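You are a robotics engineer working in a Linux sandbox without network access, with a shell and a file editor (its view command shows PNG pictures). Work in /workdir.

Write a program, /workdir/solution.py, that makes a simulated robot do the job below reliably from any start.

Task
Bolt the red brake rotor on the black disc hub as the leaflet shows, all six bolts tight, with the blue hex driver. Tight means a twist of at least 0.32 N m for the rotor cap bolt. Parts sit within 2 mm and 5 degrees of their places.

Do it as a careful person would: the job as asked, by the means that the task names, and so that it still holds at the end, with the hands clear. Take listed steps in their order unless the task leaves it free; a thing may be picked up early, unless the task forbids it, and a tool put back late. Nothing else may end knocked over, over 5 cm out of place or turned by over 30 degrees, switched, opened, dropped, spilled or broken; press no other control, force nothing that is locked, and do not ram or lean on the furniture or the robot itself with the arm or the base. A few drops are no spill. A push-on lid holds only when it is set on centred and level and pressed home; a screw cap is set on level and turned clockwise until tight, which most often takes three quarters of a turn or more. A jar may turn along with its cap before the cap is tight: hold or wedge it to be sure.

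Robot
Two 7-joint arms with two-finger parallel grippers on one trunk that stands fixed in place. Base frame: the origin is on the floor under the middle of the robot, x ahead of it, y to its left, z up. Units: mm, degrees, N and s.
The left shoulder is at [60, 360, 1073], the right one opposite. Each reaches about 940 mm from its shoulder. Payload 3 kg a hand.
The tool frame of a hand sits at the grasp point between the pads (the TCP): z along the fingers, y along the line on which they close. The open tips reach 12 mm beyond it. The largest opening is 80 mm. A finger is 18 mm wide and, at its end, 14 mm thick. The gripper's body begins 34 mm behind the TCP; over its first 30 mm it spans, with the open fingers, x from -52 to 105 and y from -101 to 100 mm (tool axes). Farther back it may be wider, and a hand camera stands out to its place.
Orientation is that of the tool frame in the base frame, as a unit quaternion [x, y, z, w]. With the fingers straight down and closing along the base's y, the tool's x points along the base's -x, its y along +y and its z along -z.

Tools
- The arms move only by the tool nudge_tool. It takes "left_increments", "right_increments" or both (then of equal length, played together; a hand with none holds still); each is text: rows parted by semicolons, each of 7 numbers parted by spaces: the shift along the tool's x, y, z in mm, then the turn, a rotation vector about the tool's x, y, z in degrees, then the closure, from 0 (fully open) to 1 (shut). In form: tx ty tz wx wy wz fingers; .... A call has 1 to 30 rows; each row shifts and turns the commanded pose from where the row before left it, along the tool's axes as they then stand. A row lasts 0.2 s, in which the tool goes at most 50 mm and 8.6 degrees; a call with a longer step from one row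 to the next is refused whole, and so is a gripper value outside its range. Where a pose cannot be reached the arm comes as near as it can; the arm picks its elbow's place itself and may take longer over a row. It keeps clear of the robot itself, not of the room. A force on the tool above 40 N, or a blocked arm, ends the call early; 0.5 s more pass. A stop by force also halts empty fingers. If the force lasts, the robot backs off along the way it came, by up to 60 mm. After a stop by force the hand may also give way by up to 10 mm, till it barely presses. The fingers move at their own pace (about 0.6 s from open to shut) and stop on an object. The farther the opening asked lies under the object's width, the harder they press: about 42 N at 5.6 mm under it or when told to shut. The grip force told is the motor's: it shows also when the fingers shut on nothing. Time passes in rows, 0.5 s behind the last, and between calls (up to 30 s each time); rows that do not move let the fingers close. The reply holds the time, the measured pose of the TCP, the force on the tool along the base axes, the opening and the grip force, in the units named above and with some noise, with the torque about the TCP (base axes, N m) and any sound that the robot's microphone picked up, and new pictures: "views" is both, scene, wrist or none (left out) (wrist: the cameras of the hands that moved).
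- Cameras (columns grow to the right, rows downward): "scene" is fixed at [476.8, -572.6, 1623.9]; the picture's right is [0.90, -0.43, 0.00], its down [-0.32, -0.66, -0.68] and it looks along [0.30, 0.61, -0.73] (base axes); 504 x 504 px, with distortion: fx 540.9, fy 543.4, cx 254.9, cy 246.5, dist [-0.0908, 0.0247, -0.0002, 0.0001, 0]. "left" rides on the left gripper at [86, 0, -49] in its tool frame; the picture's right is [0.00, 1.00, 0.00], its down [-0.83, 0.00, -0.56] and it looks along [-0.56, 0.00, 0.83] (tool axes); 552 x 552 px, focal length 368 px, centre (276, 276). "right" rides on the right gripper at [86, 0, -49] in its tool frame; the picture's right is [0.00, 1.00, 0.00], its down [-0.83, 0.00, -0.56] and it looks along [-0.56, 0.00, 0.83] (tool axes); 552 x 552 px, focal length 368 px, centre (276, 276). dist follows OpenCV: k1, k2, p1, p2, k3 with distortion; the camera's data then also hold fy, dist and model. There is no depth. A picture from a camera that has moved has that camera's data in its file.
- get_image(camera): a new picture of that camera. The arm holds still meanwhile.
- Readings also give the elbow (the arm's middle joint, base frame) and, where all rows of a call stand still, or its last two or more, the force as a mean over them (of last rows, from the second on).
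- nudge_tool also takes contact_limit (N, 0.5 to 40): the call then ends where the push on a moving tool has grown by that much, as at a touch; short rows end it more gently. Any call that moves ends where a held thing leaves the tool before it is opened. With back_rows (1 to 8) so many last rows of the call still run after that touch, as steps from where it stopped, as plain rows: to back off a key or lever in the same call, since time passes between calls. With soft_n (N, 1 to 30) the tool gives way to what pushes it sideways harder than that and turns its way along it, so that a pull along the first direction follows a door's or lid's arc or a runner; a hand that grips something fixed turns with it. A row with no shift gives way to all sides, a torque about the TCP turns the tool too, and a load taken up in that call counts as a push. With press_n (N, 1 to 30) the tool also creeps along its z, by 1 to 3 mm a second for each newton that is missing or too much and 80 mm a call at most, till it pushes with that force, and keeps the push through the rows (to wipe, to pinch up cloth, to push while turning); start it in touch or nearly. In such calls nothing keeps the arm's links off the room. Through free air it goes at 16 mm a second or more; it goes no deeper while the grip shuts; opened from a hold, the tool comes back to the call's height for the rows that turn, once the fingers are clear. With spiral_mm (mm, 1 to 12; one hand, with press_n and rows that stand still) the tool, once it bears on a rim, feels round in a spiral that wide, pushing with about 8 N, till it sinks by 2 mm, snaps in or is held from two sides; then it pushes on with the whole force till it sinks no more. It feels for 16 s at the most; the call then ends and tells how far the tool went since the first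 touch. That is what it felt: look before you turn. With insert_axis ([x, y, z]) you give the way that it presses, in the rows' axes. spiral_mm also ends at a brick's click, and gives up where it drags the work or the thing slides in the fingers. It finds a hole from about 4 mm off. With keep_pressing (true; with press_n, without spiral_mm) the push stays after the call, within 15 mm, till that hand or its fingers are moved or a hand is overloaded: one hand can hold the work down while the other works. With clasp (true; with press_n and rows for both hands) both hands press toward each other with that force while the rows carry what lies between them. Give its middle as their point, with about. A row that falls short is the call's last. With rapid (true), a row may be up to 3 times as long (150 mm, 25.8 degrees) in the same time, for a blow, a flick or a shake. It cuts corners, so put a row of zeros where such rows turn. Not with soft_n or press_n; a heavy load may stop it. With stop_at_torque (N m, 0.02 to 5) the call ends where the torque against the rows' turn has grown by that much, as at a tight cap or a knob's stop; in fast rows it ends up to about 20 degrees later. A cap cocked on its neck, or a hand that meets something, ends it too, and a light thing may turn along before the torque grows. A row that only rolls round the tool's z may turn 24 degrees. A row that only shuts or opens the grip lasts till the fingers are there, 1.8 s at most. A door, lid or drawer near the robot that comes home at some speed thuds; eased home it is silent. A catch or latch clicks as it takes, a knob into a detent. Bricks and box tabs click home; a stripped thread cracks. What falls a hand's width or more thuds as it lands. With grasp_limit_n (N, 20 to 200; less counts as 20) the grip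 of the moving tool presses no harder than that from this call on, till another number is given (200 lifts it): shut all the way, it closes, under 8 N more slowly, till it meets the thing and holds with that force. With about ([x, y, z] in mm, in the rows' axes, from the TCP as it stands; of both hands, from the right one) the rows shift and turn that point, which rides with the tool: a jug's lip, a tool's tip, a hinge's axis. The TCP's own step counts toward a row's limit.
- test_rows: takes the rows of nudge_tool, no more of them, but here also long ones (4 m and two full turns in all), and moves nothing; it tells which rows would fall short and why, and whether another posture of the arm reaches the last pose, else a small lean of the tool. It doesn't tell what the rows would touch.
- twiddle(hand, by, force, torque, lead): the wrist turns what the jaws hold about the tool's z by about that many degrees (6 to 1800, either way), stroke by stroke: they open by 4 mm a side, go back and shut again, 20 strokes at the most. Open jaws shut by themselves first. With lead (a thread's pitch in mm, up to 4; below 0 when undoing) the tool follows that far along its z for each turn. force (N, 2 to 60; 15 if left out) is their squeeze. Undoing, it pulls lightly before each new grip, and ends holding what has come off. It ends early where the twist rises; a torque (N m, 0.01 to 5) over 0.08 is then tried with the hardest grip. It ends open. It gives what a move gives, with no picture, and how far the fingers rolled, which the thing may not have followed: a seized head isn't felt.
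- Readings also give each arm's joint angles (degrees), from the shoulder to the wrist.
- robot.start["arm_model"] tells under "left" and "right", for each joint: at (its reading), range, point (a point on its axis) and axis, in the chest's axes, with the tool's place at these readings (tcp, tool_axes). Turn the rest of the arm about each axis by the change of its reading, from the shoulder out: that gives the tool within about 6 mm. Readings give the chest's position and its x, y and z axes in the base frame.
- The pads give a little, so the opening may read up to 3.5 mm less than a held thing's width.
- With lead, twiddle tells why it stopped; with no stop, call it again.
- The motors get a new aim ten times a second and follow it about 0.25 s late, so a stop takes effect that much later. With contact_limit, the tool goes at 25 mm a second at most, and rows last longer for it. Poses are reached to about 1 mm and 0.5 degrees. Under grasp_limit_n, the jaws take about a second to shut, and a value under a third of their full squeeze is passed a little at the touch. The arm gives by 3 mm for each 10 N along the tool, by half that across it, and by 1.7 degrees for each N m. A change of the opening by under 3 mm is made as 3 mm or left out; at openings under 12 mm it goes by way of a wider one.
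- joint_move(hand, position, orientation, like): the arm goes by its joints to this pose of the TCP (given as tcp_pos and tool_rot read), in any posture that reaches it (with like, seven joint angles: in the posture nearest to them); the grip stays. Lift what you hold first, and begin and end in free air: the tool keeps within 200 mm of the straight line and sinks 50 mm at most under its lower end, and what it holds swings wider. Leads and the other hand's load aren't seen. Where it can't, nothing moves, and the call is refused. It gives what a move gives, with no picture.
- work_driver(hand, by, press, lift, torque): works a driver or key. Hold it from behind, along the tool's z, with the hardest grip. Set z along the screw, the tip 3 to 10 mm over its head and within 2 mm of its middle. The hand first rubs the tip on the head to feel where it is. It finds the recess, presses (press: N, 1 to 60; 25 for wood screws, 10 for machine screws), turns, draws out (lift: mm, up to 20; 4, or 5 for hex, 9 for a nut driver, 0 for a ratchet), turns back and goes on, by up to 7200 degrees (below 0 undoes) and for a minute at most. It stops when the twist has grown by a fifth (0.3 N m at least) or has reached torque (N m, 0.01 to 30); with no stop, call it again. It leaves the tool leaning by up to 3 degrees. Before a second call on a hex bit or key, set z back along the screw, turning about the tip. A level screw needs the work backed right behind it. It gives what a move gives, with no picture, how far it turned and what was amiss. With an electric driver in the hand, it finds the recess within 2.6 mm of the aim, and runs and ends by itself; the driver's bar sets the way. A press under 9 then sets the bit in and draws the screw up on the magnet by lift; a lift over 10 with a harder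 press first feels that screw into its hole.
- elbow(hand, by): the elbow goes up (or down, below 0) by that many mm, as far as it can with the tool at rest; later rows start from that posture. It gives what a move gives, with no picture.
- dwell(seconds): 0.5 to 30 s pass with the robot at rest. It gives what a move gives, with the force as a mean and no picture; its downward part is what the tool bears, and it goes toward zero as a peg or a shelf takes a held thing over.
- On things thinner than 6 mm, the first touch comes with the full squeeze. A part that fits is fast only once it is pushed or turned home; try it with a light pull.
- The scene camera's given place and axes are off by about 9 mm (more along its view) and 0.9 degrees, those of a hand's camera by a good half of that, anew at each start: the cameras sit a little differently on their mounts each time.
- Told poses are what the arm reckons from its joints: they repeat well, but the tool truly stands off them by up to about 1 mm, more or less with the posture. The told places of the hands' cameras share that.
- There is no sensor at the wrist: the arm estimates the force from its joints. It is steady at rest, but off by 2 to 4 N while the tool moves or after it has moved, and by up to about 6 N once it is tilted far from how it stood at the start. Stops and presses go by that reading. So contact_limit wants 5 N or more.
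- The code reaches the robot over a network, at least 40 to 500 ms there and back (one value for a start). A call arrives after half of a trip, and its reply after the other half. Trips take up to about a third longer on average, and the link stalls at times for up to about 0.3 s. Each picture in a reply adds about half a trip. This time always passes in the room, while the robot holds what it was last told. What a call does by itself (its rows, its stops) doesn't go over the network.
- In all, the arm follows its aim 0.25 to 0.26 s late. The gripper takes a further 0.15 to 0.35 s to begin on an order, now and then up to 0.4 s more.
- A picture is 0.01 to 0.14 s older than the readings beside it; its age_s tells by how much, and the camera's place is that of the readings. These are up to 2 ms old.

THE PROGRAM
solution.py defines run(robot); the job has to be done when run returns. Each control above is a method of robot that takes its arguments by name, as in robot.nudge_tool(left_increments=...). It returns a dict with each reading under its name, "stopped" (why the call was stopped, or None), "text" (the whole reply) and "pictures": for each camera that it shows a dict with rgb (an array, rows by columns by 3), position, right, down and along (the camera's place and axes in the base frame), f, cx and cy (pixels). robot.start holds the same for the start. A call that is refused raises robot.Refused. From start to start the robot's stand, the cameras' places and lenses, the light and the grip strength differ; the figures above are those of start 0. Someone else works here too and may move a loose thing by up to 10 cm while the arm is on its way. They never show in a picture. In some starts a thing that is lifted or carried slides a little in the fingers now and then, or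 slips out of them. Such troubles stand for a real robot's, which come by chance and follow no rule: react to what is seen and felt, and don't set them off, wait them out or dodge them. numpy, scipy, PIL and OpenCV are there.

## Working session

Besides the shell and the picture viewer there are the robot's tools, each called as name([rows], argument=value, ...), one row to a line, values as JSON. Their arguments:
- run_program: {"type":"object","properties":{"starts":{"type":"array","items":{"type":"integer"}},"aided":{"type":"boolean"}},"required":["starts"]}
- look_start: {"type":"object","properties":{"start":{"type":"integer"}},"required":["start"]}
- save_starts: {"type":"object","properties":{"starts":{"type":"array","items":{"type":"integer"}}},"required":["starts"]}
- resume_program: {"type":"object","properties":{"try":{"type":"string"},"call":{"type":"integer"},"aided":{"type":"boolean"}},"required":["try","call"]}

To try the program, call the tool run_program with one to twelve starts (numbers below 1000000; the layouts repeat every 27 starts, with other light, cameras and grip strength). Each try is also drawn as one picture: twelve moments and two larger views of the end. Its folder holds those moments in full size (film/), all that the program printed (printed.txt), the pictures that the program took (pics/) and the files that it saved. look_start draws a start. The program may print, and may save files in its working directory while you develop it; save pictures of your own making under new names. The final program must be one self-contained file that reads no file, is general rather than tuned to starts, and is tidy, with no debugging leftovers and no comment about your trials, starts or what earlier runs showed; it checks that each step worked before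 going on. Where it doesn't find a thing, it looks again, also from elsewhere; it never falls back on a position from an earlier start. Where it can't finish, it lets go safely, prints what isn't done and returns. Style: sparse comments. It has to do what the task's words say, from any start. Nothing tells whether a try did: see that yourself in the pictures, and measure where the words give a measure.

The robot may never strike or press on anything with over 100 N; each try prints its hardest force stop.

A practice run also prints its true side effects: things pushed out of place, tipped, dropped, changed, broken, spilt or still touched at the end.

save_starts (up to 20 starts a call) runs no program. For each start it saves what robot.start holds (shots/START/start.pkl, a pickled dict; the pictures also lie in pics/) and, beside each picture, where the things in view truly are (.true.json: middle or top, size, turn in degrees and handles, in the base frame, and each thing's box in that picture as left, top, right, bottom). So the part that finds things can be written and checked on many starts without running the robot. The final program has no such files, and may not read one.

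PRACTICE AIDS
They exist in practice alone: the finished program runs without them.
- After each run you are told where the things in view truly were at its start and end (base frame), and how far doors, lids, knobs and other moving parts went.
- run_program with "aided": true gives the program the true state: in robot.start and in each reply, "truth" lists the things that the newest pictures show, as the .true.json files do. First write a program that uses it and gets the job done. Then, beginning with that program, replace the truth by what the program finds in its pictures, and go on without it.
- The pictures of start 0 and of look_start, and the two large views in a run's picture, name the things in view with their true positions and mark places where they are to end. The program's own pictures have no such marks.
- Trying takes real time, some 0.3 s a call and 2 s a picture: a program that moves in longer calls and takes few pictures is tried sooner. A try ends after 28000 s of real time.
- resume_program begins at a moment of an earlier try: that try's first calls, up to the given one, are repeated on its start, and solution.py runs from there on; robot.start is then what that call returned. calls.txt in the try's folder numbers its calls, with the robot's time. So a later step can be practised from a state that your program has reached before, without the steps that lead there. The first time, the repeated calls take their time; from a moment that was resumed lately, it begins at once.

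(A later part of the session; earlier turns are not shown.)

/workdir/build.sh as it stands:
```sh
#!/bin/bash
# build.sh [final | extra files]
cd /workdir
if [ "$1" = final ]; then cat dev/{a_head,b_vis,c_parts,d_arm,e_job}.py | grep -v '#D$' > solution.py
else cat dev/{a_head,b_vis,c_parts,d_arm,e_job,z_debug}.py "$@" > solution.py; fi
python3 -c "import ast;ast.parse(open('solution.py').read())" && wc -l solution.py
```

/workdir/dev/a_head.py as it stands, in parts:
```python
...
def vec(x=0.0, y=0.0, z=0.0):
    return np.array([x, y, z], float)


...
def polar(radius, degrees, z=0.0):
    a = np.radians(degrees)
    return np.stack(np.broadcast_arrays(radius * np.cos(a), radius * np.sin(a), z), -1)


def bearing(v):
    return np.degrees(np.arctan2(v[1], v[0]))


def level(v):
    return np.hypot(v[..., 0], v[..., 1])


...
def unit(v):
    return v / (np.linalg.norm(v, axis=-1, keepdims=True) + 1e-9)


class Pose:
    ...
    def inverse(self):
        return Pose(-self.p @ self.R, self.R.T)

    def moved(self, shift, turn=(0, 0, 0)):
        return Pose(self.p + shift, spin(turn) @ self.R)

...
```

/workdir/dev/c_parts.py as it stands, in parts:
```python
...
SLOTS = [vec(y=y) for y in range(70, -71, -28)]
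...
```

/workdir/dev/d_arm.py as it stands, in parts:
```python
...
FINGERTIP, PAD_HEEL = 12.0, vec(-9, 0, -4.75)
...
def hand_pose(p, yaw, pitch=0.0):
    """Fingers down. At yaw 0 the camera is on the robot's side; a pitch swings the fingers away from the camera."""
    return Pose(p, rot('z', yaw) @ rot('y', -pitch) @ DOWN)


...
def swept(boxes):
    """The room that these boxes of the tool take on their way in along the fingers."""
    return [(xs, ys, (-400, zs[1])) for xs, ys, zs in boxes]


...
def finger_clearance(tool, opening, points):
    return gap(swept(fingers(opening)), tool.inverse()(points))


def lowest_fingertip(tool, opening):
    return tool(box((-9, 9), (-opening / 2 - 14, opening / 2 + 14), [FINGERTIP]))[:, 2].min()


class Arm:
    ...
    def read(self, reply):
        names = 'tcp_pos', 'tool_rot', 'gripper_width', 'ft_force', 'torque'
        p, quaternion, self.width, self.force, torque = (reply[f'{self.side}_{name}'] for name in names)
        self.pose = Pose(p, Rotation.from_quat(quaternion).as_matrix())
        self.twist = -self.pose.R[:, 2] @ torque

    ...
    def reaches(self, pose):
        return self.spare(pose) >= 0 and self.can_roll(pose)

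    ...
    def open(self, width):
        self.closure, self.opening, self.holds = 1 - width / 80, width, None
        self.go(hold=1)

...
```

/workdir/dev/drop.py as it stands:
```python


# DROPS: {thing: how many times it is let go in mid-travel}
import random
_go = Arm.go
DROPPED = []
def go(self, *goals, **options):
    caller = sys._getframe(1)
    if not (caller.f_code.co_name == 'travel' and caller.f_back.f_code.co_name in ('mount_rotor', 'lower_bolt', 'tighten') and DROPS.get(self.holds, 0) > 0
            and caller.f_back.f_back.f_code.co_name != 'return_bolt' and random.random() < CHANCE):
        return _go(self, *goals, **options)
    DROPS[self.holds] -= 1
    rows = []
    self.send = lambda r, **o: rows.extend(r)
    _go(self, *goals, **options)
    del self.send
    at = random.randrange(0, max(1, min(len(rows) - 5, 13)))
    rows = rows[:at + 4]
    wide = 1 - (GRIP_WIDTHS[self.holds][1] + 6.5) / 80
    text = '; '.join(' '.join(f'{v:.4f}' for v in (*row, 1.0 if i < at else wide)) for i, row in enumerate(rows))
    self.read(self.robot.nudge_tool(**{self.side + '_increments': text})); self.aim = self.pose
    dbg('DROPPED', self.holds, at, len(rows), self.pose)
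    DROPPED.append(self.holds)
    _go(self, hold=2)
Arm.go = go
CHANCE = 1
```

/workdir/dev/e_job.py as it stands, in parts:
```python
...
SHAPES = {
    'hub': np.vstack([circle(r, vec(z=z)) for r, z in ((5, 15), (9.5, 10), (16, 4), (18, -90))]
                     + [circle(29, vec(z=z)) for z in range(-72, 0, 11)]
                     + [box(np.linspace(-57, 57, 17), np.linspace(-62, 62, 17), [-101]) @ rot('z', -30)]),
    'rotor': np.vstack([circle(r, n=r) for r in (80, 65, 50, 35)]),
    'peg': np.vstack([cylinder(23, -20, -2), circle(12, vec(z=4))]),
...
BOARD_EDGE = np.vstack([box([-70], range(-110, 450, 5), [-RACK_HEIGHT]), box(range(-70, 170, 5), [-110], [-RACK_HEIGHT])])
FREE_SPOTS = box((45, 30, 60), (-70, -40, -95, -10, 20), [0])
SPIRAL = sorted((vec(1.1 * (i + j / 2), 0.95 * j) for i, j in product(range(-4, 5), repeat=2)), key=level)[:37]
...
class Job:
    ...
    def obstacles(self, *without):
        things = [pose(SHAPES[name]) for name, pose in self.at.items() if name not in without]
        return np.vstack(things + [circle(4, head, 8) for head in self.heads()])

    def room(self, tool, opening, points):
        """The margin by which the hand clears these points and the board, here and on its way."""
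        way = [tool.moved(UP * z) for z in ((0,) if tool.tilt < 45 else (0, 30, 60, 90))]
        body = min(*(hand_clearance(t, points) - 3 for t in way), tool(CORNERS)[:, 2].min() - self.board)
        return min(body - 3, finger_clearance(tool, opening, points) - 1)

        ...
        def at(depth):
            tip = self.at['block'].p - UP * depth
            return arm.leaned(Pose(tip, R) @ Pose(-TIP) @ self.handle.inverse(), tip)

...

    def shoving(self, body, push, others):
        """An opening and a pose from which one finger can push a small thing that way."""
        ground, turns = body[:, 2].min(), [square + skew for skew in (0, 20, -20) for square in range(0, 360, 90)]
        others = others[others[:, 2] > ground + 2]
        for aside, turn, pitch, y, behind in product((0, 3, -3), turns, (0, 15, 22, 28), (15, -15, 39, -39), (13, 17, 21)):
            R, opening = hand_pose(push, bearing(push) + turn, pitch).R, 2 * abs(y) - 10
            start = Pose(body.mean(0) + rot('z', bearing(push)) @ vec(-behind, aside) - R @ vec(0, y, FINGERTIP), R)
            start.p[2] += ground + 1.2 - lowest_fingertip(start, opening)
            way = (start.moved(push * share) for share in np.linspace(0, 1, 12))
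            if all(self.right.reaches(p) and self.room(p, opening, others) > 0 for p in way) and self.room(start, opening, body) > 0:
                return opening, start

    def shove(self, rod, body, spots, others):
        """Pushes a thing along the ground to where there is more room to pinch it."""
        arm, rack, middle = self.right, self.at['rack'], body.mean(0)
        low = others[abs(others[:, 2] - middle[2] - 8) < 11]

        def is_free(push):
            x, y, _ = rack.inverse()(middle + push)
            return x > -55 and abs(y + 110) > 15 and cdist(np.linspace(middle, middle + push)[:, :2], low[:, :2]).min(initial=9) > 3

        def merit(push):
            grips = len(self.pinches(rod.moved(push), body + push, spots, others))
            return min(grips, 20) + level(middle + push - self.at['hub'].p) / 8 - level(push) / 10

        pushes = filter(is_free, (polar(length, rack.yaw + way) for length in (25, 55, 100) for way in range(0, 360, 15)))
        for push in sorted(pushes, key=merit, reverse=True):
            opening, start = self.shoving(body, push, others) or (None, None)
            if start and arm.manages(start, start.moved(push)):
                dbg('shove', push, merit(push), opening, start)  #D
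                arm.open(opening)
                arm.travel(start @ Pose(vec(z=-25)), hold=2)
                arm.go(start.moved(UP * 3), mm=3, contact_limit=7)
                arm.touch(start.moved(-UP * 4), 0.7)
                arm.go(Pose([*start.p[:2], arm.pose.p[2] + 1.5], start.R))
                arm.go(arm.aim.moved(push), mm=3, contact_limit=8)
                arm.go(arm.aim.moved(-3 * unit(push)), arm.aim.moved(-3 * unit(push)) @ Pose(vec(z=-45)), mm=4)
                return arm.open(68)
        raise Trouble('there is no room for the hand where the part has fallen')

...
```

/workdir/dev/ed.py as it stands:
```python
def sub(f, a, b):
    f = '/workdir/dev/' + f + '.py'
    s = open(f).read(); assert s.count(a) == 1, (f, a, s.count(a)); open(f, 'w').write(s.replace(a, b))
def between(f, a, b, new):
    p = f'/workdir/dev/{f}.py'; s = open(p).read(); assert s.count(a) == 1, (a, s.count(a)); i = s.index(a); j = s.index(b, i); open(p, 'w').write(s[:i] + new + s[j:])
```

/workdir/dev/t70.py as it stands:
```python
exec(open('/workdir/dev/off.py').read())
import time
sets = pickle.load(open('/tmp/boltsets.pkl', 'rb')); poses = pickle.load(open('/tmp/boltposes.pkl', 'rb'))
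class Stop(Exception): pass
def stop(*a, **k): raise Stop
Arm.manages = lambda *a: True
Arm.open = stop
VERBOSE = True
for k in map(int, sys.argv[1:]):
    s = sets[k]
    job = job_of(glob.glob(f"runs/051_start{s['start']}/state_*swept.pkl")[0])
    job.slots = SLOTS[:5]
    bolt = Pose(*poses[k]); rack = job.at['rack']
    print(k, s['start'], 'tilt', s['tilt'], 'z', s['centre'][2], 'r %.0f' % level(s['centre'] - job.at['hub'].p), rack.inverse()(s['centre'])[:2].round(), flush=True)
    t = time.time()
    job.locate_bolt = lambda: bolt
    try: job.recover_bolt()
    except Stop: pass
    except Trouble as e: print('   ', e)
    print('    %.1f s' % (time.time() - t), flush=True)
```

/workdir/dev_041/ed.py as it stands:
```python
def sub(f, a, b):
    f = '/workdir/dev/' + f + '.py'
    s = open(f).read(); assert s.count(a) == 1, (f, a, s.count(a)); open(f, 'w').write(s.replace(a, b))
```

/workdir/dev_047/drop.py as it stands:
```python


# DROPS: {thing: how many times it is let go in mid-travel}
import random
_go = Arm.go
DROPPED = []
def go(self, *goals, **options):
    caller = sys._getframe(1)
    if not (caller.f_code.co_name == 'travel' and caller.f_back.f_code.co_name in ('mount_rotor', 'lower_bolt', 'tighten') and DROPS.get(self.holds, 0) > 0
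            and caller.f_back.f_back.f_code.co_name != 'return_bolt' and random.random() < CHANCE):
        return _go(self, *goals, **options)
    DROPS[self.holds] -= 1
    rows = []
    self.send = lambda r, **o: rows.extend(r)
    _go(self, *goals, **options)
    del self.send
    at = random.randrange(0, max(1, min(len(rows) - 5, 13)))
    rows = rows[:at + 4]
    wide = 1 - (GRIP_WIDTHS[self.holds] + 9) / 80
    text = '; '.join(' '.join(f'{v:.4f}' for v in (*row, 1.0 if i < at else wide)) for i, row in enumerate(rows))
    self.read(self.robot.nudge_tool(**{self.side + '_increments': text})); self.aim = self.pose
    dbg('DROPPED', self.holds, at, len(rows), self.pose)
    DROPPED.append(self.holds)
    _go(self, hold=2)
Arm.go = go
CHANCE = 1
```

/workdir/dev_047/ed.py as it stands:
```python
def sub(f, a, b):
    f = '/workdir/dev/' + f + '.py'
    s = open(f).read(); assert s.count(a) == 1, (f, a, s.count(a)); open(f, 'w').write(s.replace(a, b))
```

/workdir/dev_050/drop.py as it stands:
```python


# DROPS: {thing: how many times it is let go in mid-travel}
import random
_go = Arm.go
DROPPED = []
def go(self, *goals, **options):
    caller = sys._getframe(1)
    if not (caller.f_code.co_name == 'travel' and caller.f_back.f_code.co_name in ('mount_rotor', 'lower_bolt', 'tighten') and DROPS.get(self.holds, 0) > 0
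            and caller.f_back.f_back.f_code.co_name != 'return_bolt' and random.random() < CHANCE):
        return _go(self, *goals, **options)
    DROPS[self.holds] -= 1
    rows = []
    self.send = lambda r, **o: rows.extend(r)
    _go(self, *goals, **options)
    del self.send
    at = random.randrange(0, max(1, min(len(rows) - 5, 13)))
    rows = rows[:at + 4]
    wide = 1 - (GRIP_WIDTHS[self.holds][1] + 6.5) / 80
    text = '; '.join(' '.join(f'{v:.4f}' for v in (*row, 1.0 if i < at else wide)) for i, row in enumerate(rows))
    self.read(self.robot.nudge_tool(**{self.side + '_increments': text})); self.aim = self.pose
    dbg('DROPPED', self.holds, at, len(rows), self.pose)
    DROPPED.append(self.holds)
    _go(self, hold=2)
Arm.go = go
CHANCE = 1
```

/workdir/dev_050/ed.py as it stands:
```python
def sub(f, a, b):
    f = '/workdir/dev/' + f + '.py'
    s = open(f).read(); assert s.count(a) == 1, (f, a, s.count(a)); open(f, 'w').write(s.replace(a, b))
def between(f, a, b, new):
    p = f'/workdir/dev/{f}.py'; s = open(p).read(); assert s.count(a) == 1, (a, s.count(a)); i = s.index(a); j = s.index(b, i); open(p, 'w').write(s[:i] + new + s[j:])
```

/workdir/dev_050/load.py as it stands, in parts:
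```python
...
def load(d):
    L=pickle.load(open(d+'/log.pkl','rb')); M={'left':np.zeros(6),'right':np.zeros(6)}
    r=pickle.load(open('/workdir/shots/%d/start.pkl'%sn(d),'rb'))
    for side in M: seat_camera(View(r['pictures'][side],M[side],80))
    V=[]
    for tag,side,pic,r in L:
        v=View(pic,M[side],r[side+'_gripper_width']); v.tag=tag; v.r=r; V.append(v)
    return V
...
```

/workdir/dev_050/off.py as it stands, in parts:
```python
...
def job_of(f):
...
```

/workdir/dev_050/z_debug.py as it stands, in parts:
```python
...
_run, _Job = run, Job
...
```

```bash
cd /workdir; for f in $(grep -l -E "left the tool|not in the fingers|slipped" runs/0[0-4]*/trace.txt runs/050*/trace.txt 2>/dev/null); do if ! grep -q DROPPED $f; then echo "== $f"; grep -m1 -B4 -A6 -E "left the tool|not in the fingers|slipped" $f | grep -E " go |NOW.*(cap|hex|brake)|TROUBLE" | cut -c1-190 | grep -v "NOW.*\(931.00\|871.00\|936.00\)" | tail -5; fi; done 2>&1 | head -90
```

```text
== runs/018_start2/trace.txt
  40   62.0     l go 1 <735.14 20.13 916.61 y153.18 t0.11> e [-0.03 -0.06 -0.22] f [-0.80 -2.00 0.60] tw -0.03 w 57.50 g 40.10  
  41   64.6     l go 10 <734.34 21.33 917.61 y153.29 t0.46> e [-0.83  1.14 -9.22] f [1.70 -2.10 -13.90] tw -0.01 w 57.50 g 39.80  
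  42   67.4     l go 7 <735.64 20.83 931.01 y153.18 t0.00> e [0.47 0.64 0.18] f [-0.20 0.40 -20.50] tw -0.01 w 57.50 g 40.10  
  43   69.7     l go 8 <735.64 20.83 930.91 y153.18 t0.00> e [0.47 0.64 0.08] f [-0.40 0.20 -20.30] tw -0.02 w 57.50 g 39.70  
  44   71.0     l go 7 <737.24 19.63 937.01 y153.65 t0.16> e [0. 0. 0.] f [3.00 -2.00 -14.40] tw -0.03 w 47.90 g 37.70 stopped in row 3 (left hand): the held thing left the tool; the command
== runs/022_start102/trace.txt
  43   74.5     l go 13 <784.76 19.51 929.64 y155.04 t2.14> e [ 0.05 -0.33  0.34] f [1.50 1.00 -18.80] tw -0.11 w 57.70 g 43.90  
  44   81.6     l go 30 <658.06 39.11 941.64 y154.93 t2.81> e [0. 0. 0.] f [0.40 0.40 4.40] tw -0.23 w 31.80 g 44.10 stopped in row 30 (left hand): the held thing left the tool; the commande
  44   81.6 ##### TROUBLE the hub is not in the fingers
  45   81.6         NOW red brake rotor [760.00 190.00 838.00] -70.00 0 [837.00 839.00]
  45   81.6         NOW rotor cap bolt [690.00 -80.00 825.00] -90.00 0 [819.00 832.00]
== runs/022_start104/trace.txt
  38   60.9 ##### TROUBLE the hub is not in the fingers
  39   60.9         NOW red brake rotor [810.00 140.00 838.00] -70.00 0 [837.00 839.00]
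  39   60.9         NOW rotor cap bolt [740.00 -158.00 825.00] -90.00 0 [819.00 832.00]
  39   60.9         NOW rotor cap bolt [740.00 -186.00 825.00] -90.00 0 [819.00 832.00]
  39   60.9         NOW rotor cap bolt [740.00 -214.00 825.00] -90.00 0 [819.00 832.00]
== runs/022_start108/trace.txt
  42   76.0     l go 1 <783.59 70.71 915.78 y158.21 t0.00> e [-0.82  0.04  0.11] f [-2.70 1.50 -2.30] tw 0.09 w 57.90 g 27.10  
  43   79.3     l go 13 <784.09 68.31 937.48 y158.10 t0.34> e [-0.32 -2.36  7.81] f [-2.80 -2.20 -6.00] tw -0.16 w 51.50 g 26.70  
  43   79.3 ##### TROUBLE the hub is not in the fingers
  44   79.3         NOW red brake rotor [760.00 240.00 838.00] -70.00 0 [837.00 839.00]
  44   79.3         NOW rotor cap bolt [690.00 -30.00 825.00] -90.00 0 [819.00 832.00]
== runs/022_start110/trace.txt
  41   72.2     l go 1 <734.83 19.30 916.81 y153.51 t0.00> e [ 0.33 -0.14  0.71] f [0.60 -0.40 -0.30] tw 0.15 w 57.80 g 25.10  
  42   73.1     l go 1 <734.83 19.30 916.81 y153.51 t0.00> e [ 0.33 -0.14  0.71] f [0.60 -0.20 -0.40] tw 0.13 w 57.80 g 24.90  
  43   76.4     l go 13 <735.83 18.20 933.41 y153.18 t0.51> e [0. 0. 0.] f [-0.40 -0.40 -2.50] tw 0.06 w 48.10 g 24.20 stopped in row 10 (left hand): the held thing left the tool; the comman
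  43   76.4 ##### TROUBLE the hub is not in the fingers
  44   76.4         NOW red brake rotor [710.00 190.00 838.00] -70.00 0 [837.00 839.00]
== runs/025_start101/trace.txt
  40   67.3     r go 13 <835.44 -29.67 930.32 y-157.10 t14.05> e [-0.3   0.51 -0.1 ] f [1.30 -0.30 -18.50] tw 0.07 w 58.00 g 23.70  
  41   73.5     r go 30 <710.44 -27.17 943.32 y-156.91 t15.09> e [0. 0. 0.] f [0.50 -4.30 6.60] tw 0.33 w 32.20 g 24.00 stopped in row 28 (right hand): the held thing left the tool; the comm
  41   73.5 ##### TROUBLE the hub is not in the fingers
  42   73.5         NOW red brake rotor [810.00 140.00 838.00] -70.00 0 [837.00 839.00]
  43   73.5         NOW red brake rotor [810.00 140.00 838.00] -70.00 0 [837.00 839.00]
== runs/025_start104/trace.txt
  39   58.8     r go 1 <834.13 -30.34 916.45 y-156.99 t13.58> e [-0.09 -0.12  0.25] f [-2.50 -1.50 0.00] tw 0.29 w 58.00 g 23.10  
  40   61.6     r go 13 <835.53 -29.04 934.85 y-156.75 t14.08> e [0. 0. 0.] f [-5.30 0.20 -2.90] tw -0.04 w 48.20 g 22.10 stopped in row 10 (right hand): the held thing left the tool; the co
  40   61.6 ##### TROUBLE the hub is not in the fingers
  41   61.6         NOW red brake rotor [810.00 140.00 838.00] -70.00 0 [837.00 839.00]
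  42   61.6         NOW red brake rotor [810.00 140.00 838.00] -70.00 0 [837.00 839.00]
== runs/025_start106/trace.txt
 111  220.7     l go 1 <400.22 399.14 1150.89 y180.00 t0.00> e [ 0.7 -0.1  0. ] f [-0.50 -0.20 -0.60] tw 0.10 w 27.60 g 0.00  
 112  221.6     l go 1 <400.22 400.14 1150.19 y180.00 t0.00> e [0.22 0.14 0.19] f [-0.50 0.50 -0.60] tw 0.07 w 27.60 g 0.10  
 113  223.0     r go 13 <682.60 -49.15 996.44 y-99.08 t0.36> e [0. 0. 0.] f [0.70 -1.00 -1.40] tw 0.15 w 0.00 g 30.40 stopped in row 2 (right hand): the held thing left the tool; the command
 113  223.0 ##### TROUBLE the bolt is not in the fingers
== runs/025_start108/trace.txt
  44   76.8     l go 1 <784.17 70.53 915.46 y158.44 t0.23> e [ 0.16 -0.02 -0.47] f [-1.50 1.30 -2.60] tw -0.07 w 57.90 g 26.90  
  45   79.6     l go 13 <784.67 68.73 938.56 y158.10 t0.34> e [0. 0. 0.] f [-1.90 -2.00 -4.10] tw -0.12 w 51.80 g 26.50 stopped in row 11 (left hand): the force on the tool passed its limit 
  45   79.6 ##### TROUBLE the hub is not in the fingers
  46   79.6         NOW red brake rotor [760.00 240.00 838.00] -70.00 0 [837.00 839.00]
  47   79.6         NOW red brake rotor [760.00 240.00 838.00] -70.00 0 [837.00 839.00]
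== runs/025_start110/trace.txt
  45   79.0     l go 13 <734.67 19.57 930.11 y153.29 t0.26> e [ 0.27 -0.15 -0.2 ] f [0.10 0.40 -19.90] tw 0.12 w 57.80 g 25.20  
  46   80.5     l go 12 <723.77 17.87 938.11 y153.04 t0.81> e [0. 0. 0.] f [-2.00 -2.80 1.00] tw 0.12 w 48.10 g 24.80 stopped in row 4 (left hand): the force on the tool passed its limit at 
  46   80.5 ##### TROUBLE the hub is not in the fingers
  47   80.5         NOW red brake rotor [710.00 190.00 838.00] -70.00 0 [837.00 839.00]
  48   80.5         NOW red brake rotor [710.00 190.00 838.00] -70.00 0 [837.00 839.00]
== runs/025_start2/trace.txt
  44   72.4     l go 1 <735.70 19.57 916.97 y153.07 t0.16> e [ 0.37 -0.35  0.23] f [0.20 0.80 0.50] tw -0.00 w 57.50 g 40.10  
  45   76.1     l go 13 <737.20 18.67 939.67 y153.29 t0.26> e [0. 0. 0.] f [1.00 -0.70 -14.40] tw 0.02 w 47.90 g 38.80 stopped in row 13 (left hand): the held thing left the tool; the comman
  45   76.1 ##### TROUBLE the hub is not in the fingers
  46   76.1         NOW red brake rotor [710.00 190.00 838.00] -70.00 0 [837.00 839.00]
  47   76.1         NOW red brake rotor [710.00 190.00 838.00] -70.00 0 [837.00 839.00]
== runs/026_start104/trace.txt
  49   83.4     r go 8 <772.93 -31.70 926.59 y-157.77 t14.33> e [ 3.5 -1.8  5. ] f [5.80 -2.80 7.40] tw -0.08 w 57.20 g 21.90  
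  50   85.6     r go 8 <762.23 -32.70 925.79 y-157.79 t14.13> e [ 2.8 -2.8  4.2] f [5.60 -5.10 6.40] tw -0.05 w 57.00 g 20.70  
  52   87.5     r go 6 <763.43 -32.50 925.49 y-158.30 t14.05> e [ 4.  -7.6  3.9] f [4.50 -14.70 7.50] tw -0.33 w 57.20 g 21.90  
  53   89.3     r go 6 <764.43 -30.90 924.99 y-158.21 t14.05> e [  5.  -11.    3.4] f [2.70 -17.00 5.80] tw -0.22 w 56.00 g 18.70  
  54   91.8     r go 8 <753.63 -7.00 917.69 y-157.53 t13.23> e [0. 0. 0.] f [-7.80 5.50 -0.90] tw 0.06 w 0.00 g 18.10 stopped in row 7 (right hand): the held thing left the tool; the command
== runs/029_start104/trace.txt
  54   78.7     r go 1 <814.83 -38.10 911.79 y-157.12 t40.07> e [-0.69 -0.06  0.02] f [-1.50 -2.60 0.00] tw 0.23 w 69.80 g 0.00  
  55   79.5     r go 1 <814.93 -38.10 912.29 y-157.12 t40.07> e [-0.59 -0.06  0.52] f [-1.90 -1.90 0.70] tw 0.18 w 69.80 g 0.20  
  56   80.5     r go 2 <815.13 -37.90 909.89 y-157.12 t40.07> e [-0.39  0.14  0.12] f [-3.00 -0.40 0.50] tw 0.08 w 69.80 g 0.10  
  57   83.0     r go 10 <824.23 -34.60 898.99 y-157.08 t40.21> e [-0.16 -0.34  0.71] f [-2.60 -0.90 -0.30] tw 0.17 w 69.80 g 0.00  
  58   85.4     r go 1 <822.03 -35.40 897.09 y-157.23 t39.73> e [0. 0. 0.] f [-2.50 -0.10 -0.70] tw 0.26 w 35.80 g 0.20 stopped in row 1 (right hand): the held thing left the tool; the comma
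== runs/030_start104/trace.txt
  53   77.2     r go 1 <821.23 -35.60 896.29 y-157.36 t39.85> e [-0.1 -0.2 -0.4] f [-2.90 -2.50 1.40] tw 0.15 w 70.00 g 0.20  
  54   78.0     r go 1 <815.43 -38.40 905.99 y-156.79 t39.75> e [-0.09 -0.36 -1.28] f [-1.60 -1.50 -0.70] tw 0.24 w 70.00 g 0.00  
  55   78.8     r go 1 <815.23 -38.00 906.29 y-156.93 t39.76> e [-0.29  0.04 -0.98] f [-0.40 -1.70 1.40] tw 0.15 w 70.00 g 0.10  
  56   79.8     r go 2 <819.13 -37.20 911.49 y-156.93 t39.76> e [-0.07 -0.73 -0.28] f [-1.50 -1.30 0.20] tw 0.17 w 70.00 g 0.10  
  57   82.9     r go 10 <827.53 -33.20 901.89 y-156.93 t39.76> e [0. 0. 0.] f [-2.00 -2.00 0.00] tw 0.21 w 70.00 g 0.00 stopped in row 10 (right hand): the force on the tool changed by as mu
== runs/032_start114/trace.txt
 191  348.2     r go 13 <643.78 -123.29 1153.72 y-169.90 t0.26> e [0. 0. 0.] f [0.10 -0.40 -0.80] tw -0.14 w 0.00 g 17.80 stopped in row 13 (right hand): the held thing left the tool; the co
 191  348.2 ##### TROUBLE the bolt is not in the fingers
 192  348.2         NOW rotor cap bolt [644.00 -119.00 816.00] -86.00 1 [809.00 822.00]
== runs/032_start115/trace.txt
 221  334.0     l go 1 <399.86 400.62 1150.56 y179.77 t0.16> e [ 0.2 -0.2 -0.2] f [-2.90 0.80 0.50] tw -0.13 w 27.60 g 0.10  
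 222  334.8     l go 1 <400.06 399.82 1149.56 y179.77 t0.16> e [ 0.06 -0.18 -0.44] f [-2.20 0.50 -0.50] tw 0.09 w 27.60 g 0.10  
```

```bash
cd /workdir; python3 - <<'E'
exec(open('/workdir/dev/ed.py').read())
between('e_job', "    def shoving(self", "    def shove(self", '''    def shoving(self, body, push, others):
        """An opening and a pose from which one finger can push a small thing that way."""
        ground, way = body[:, 2].min(), bearing(push)
        others = others[(others[:, 2] > ground + 2) & (level(others - body[0]) < 260)]
        for skew, aside, turn, pitch, y in SHOVES:
            R, opening = hand_pose(push, way + turn + skew, pitch).R, 2 * abs(y) - 10
            start = Pose(body.mean(0) + polar(aside, way + 90) - 11 * unit(push) - R @ vec(0, y, FINGERTIP), R)
            start.p[2] += ground + 1.2 - lowest_fingertip(start, opening)
            if self.room(start.moved(push), opening, others) > 0:
                while finger_clearance(start, opening, body) < 1.5:
                    start.p -= 2 * unit(push)
                stages = (start.moved(push * share) for share in np.linspace(0, 1, 12))
                if all(self.right.reaches(p) and self.room(p, opening, others) > 0 for p in stages):
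                    return opening, start

''')
sub('e_job', "FREE_SPOTS = ", """SHOVES = list(product((0, 12, -12, 25, -25), (0, 3, -3), range(0, 360, 90), (0, 8, 15, 22, 28), (15, -15, 27, -27, 39, -39)))
FREE_SPOTS = """)
E
(python3 dev/t70.py  7 10 11 14 17 31 32 > /tmp/a.txt &  python3 dev/t70.py 34 37 58 63 65 > /tmp/b.txt; wait); cat /tmp/a.txt /tmp/b.txt | grep -v "^retrieve 0 False None" | cut -c1-150
```

```text
7 176 tilt 75.0 z 812.0 r 104 [35. 85.]
shove [-86.5   50.18   0.  ] 23.926631781010713 68 <651.36 -106.29 823.80 y-120.12 t22.00>
    25.7 s
10 176 tilt 0.0 z 815.0 r 90 [64. 86.]
    there is no room for the hand where the part has fallen
    108.1 s
11 176 tilt 180.0 z 815.0 r 263 [-10. -70.]
shove [  -0.21 -100.      0.  ] 54.60445363679793 20 <640.62 -255.74 823.96 y-90.12 t22.00>
    15.0 s
14 177 tilt 75.0 z 812.0 r 95 [-11. 110.]
shove [25.    0.16  0.  ] 12.34993588709838 68 <674.95 -99.98 823.99 y-89.64 t22.00>
    31.0 s
17 177 tilt 75.0 z 812.0 r 131 [-22.  72.]
shove [-25.27 -96.75   0.  ] 38.500954593191636 68 <755.04 -139.88 823.70 y-129.64 t15.00>
    14.7 s
31 180 tilt 75.0 z 812.0 r 144 [24. 50.]
shove [  -0.44 -100.      0.  ] 28.237203291684892 68 <658.90 -127.76 824.40 y179.75 t22.00>
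    18.0 s
32 180 tilt 0.0 z 815.0 r 142 [12. 55.]
shove [ 0.11 25.    0.  ] 21.37762905318835 68 <616.52 -117.81 822.13 y101.75 t0.00>
    28.5 s
34 180 tilt 75.0 z 812.0 r 134 [33. 58.]
shove [ 25.46 -96.7    0.  ] 21.516009234839512 44 <671.99 -104.74 824.22 y-165.25 t22.00>
    22.7 s
37 181 tilt 75.0 z 812.0 r 194 [166. -10.]
    there is no room for the hand where the part has fallen
    89.1 s
58 184 tilt 75.0 z 812.0 r 110 [119.  63.]
    there is no room for the hand where the part has fallen
    110.0 s
63 185 tilt 0.0 z 815.0 r 91 [-29. 112.]
shove [-25.    -0.02   0.  ] 11.339644546589684 20 <707.42 -98.61 823.33 y-89.96 t22.00>
    43.4 s
65 185 tilt 0.0 z 815.0 r 177 [-12.  27.]
    there is no room for the hand where the part has fallen
    51.8 s
```

```bash
cd /workdir; cat > dev/t71.py <<'E'
exec(open('/workdir/dev/off.py').read())
sets = pickle.load(open('/tmp/boltsets.pkl', 'rb')); poses = pickle.load(open('/tmp/boltposes.pkl', 'rb'))
k = int(sys.argv[1]); s = sets[k]
job = job_of(glob.glob(f"runs/051_start{s['start']}/state_*swept.pkl")[0]); job.slots = SLOTS[:5]
bolt = Pose(*poses[k]); rack = job.at['rack']; body = bolt(SHAPES['bolt'])
print(rack.inverse()(body.mean(0)), rack.inverse()(job.at['hub'].p), body[:, 2].min(), job.board)
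others = np.vstack([job.obstacles(), rack(BOARD_EDGE)])
middle = body.mean(0); low = others[abs(others[:, 2] - middle[2] - 8) < 11]
for way in range(0, 360, 15):
    push = polar(25, rack.yaw + way)
    print(way, '%.1f' % cdist(np.linspace(middle, middle + push)[:, :2], low[:, :2]).min(), job.shoving(body, push, others))
E
python3 dev/t71.py 65
```

```text
[-12.16  25.91 -12.07] [-30.32 202.53 103.19] 807.7014838736272 808.8507659087347
0 1.4 None
15 0.3 None
30 1.4 None
45 0.2 None
60 0.3 None
75 0.7 None
90 5.2 None
105 5.4 None
120 5.4 None
135 5.4 None
150 5.4 None
165 5.4 None
180 5.4 None
195 5.4 None
210 5.4 None
225 5.4 None
240 5.4 None
255 5.4 None
270 5.2 None
285 0.1 None
300 0.7 None
315 0.2 None
330 0.4 None
345 0.3 None
```

```bash
cd /workdir; cat > dev/h_bolt1.py <<'E'
DROPS = {'bolt': 3}
PATIENCE = 8
_next = _Job.next_step
_failed = failed
def failed(job, trouble):
    _failed(job, trouble)
    job.hopeless = 'no room' in str(trouble)
_Job.next_step = lambda job: None if getattr(job, 'hopeless', 0) or len(job.heights) >= 1 and not DROPS['bolt'] else _next(job)
E
./build.sh dev/drop.py dev/h_bolt1.py
cat > dev/rec.sh <<'E'
#!/bin/bash
# rec.sh RUN: recovery digest
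for d in /workdir/runs/$1_start*; do echo "--- ${d##*start}"; grep -E "DROPPED|glint|retrieve|shove|peck|TROUBLE|NOW rotor cap|NOW blue.*[1-9][0-9] \[|fallen|== start_bolt" $d/trace.txt | awk '/DROPPED/{p=1} p' | awk '{if ($3=="peck") {n++; last=$NF; next} if (n) {print "            " n " pecks " last; n=0} if ($3=="NOW" && prev=="NOW") next; prev=$3; print}' | sed -E 's/ +/ /g; s/(\.[0-9])[0-9]+/\1/g; s/^ ?([0-9]+) [0-9.]+ /\1 /; s/glint \[[^]]*\]/glint/; s/NOW rotor cap bolt/NOW/; s/##### TROUBLE/##/' | grep -v "## the bolt is not in the fingers" | cut -c1-${2:-110}; done
E
chmod +x dev/rec.sh
```

```text
1697 solution.py
```

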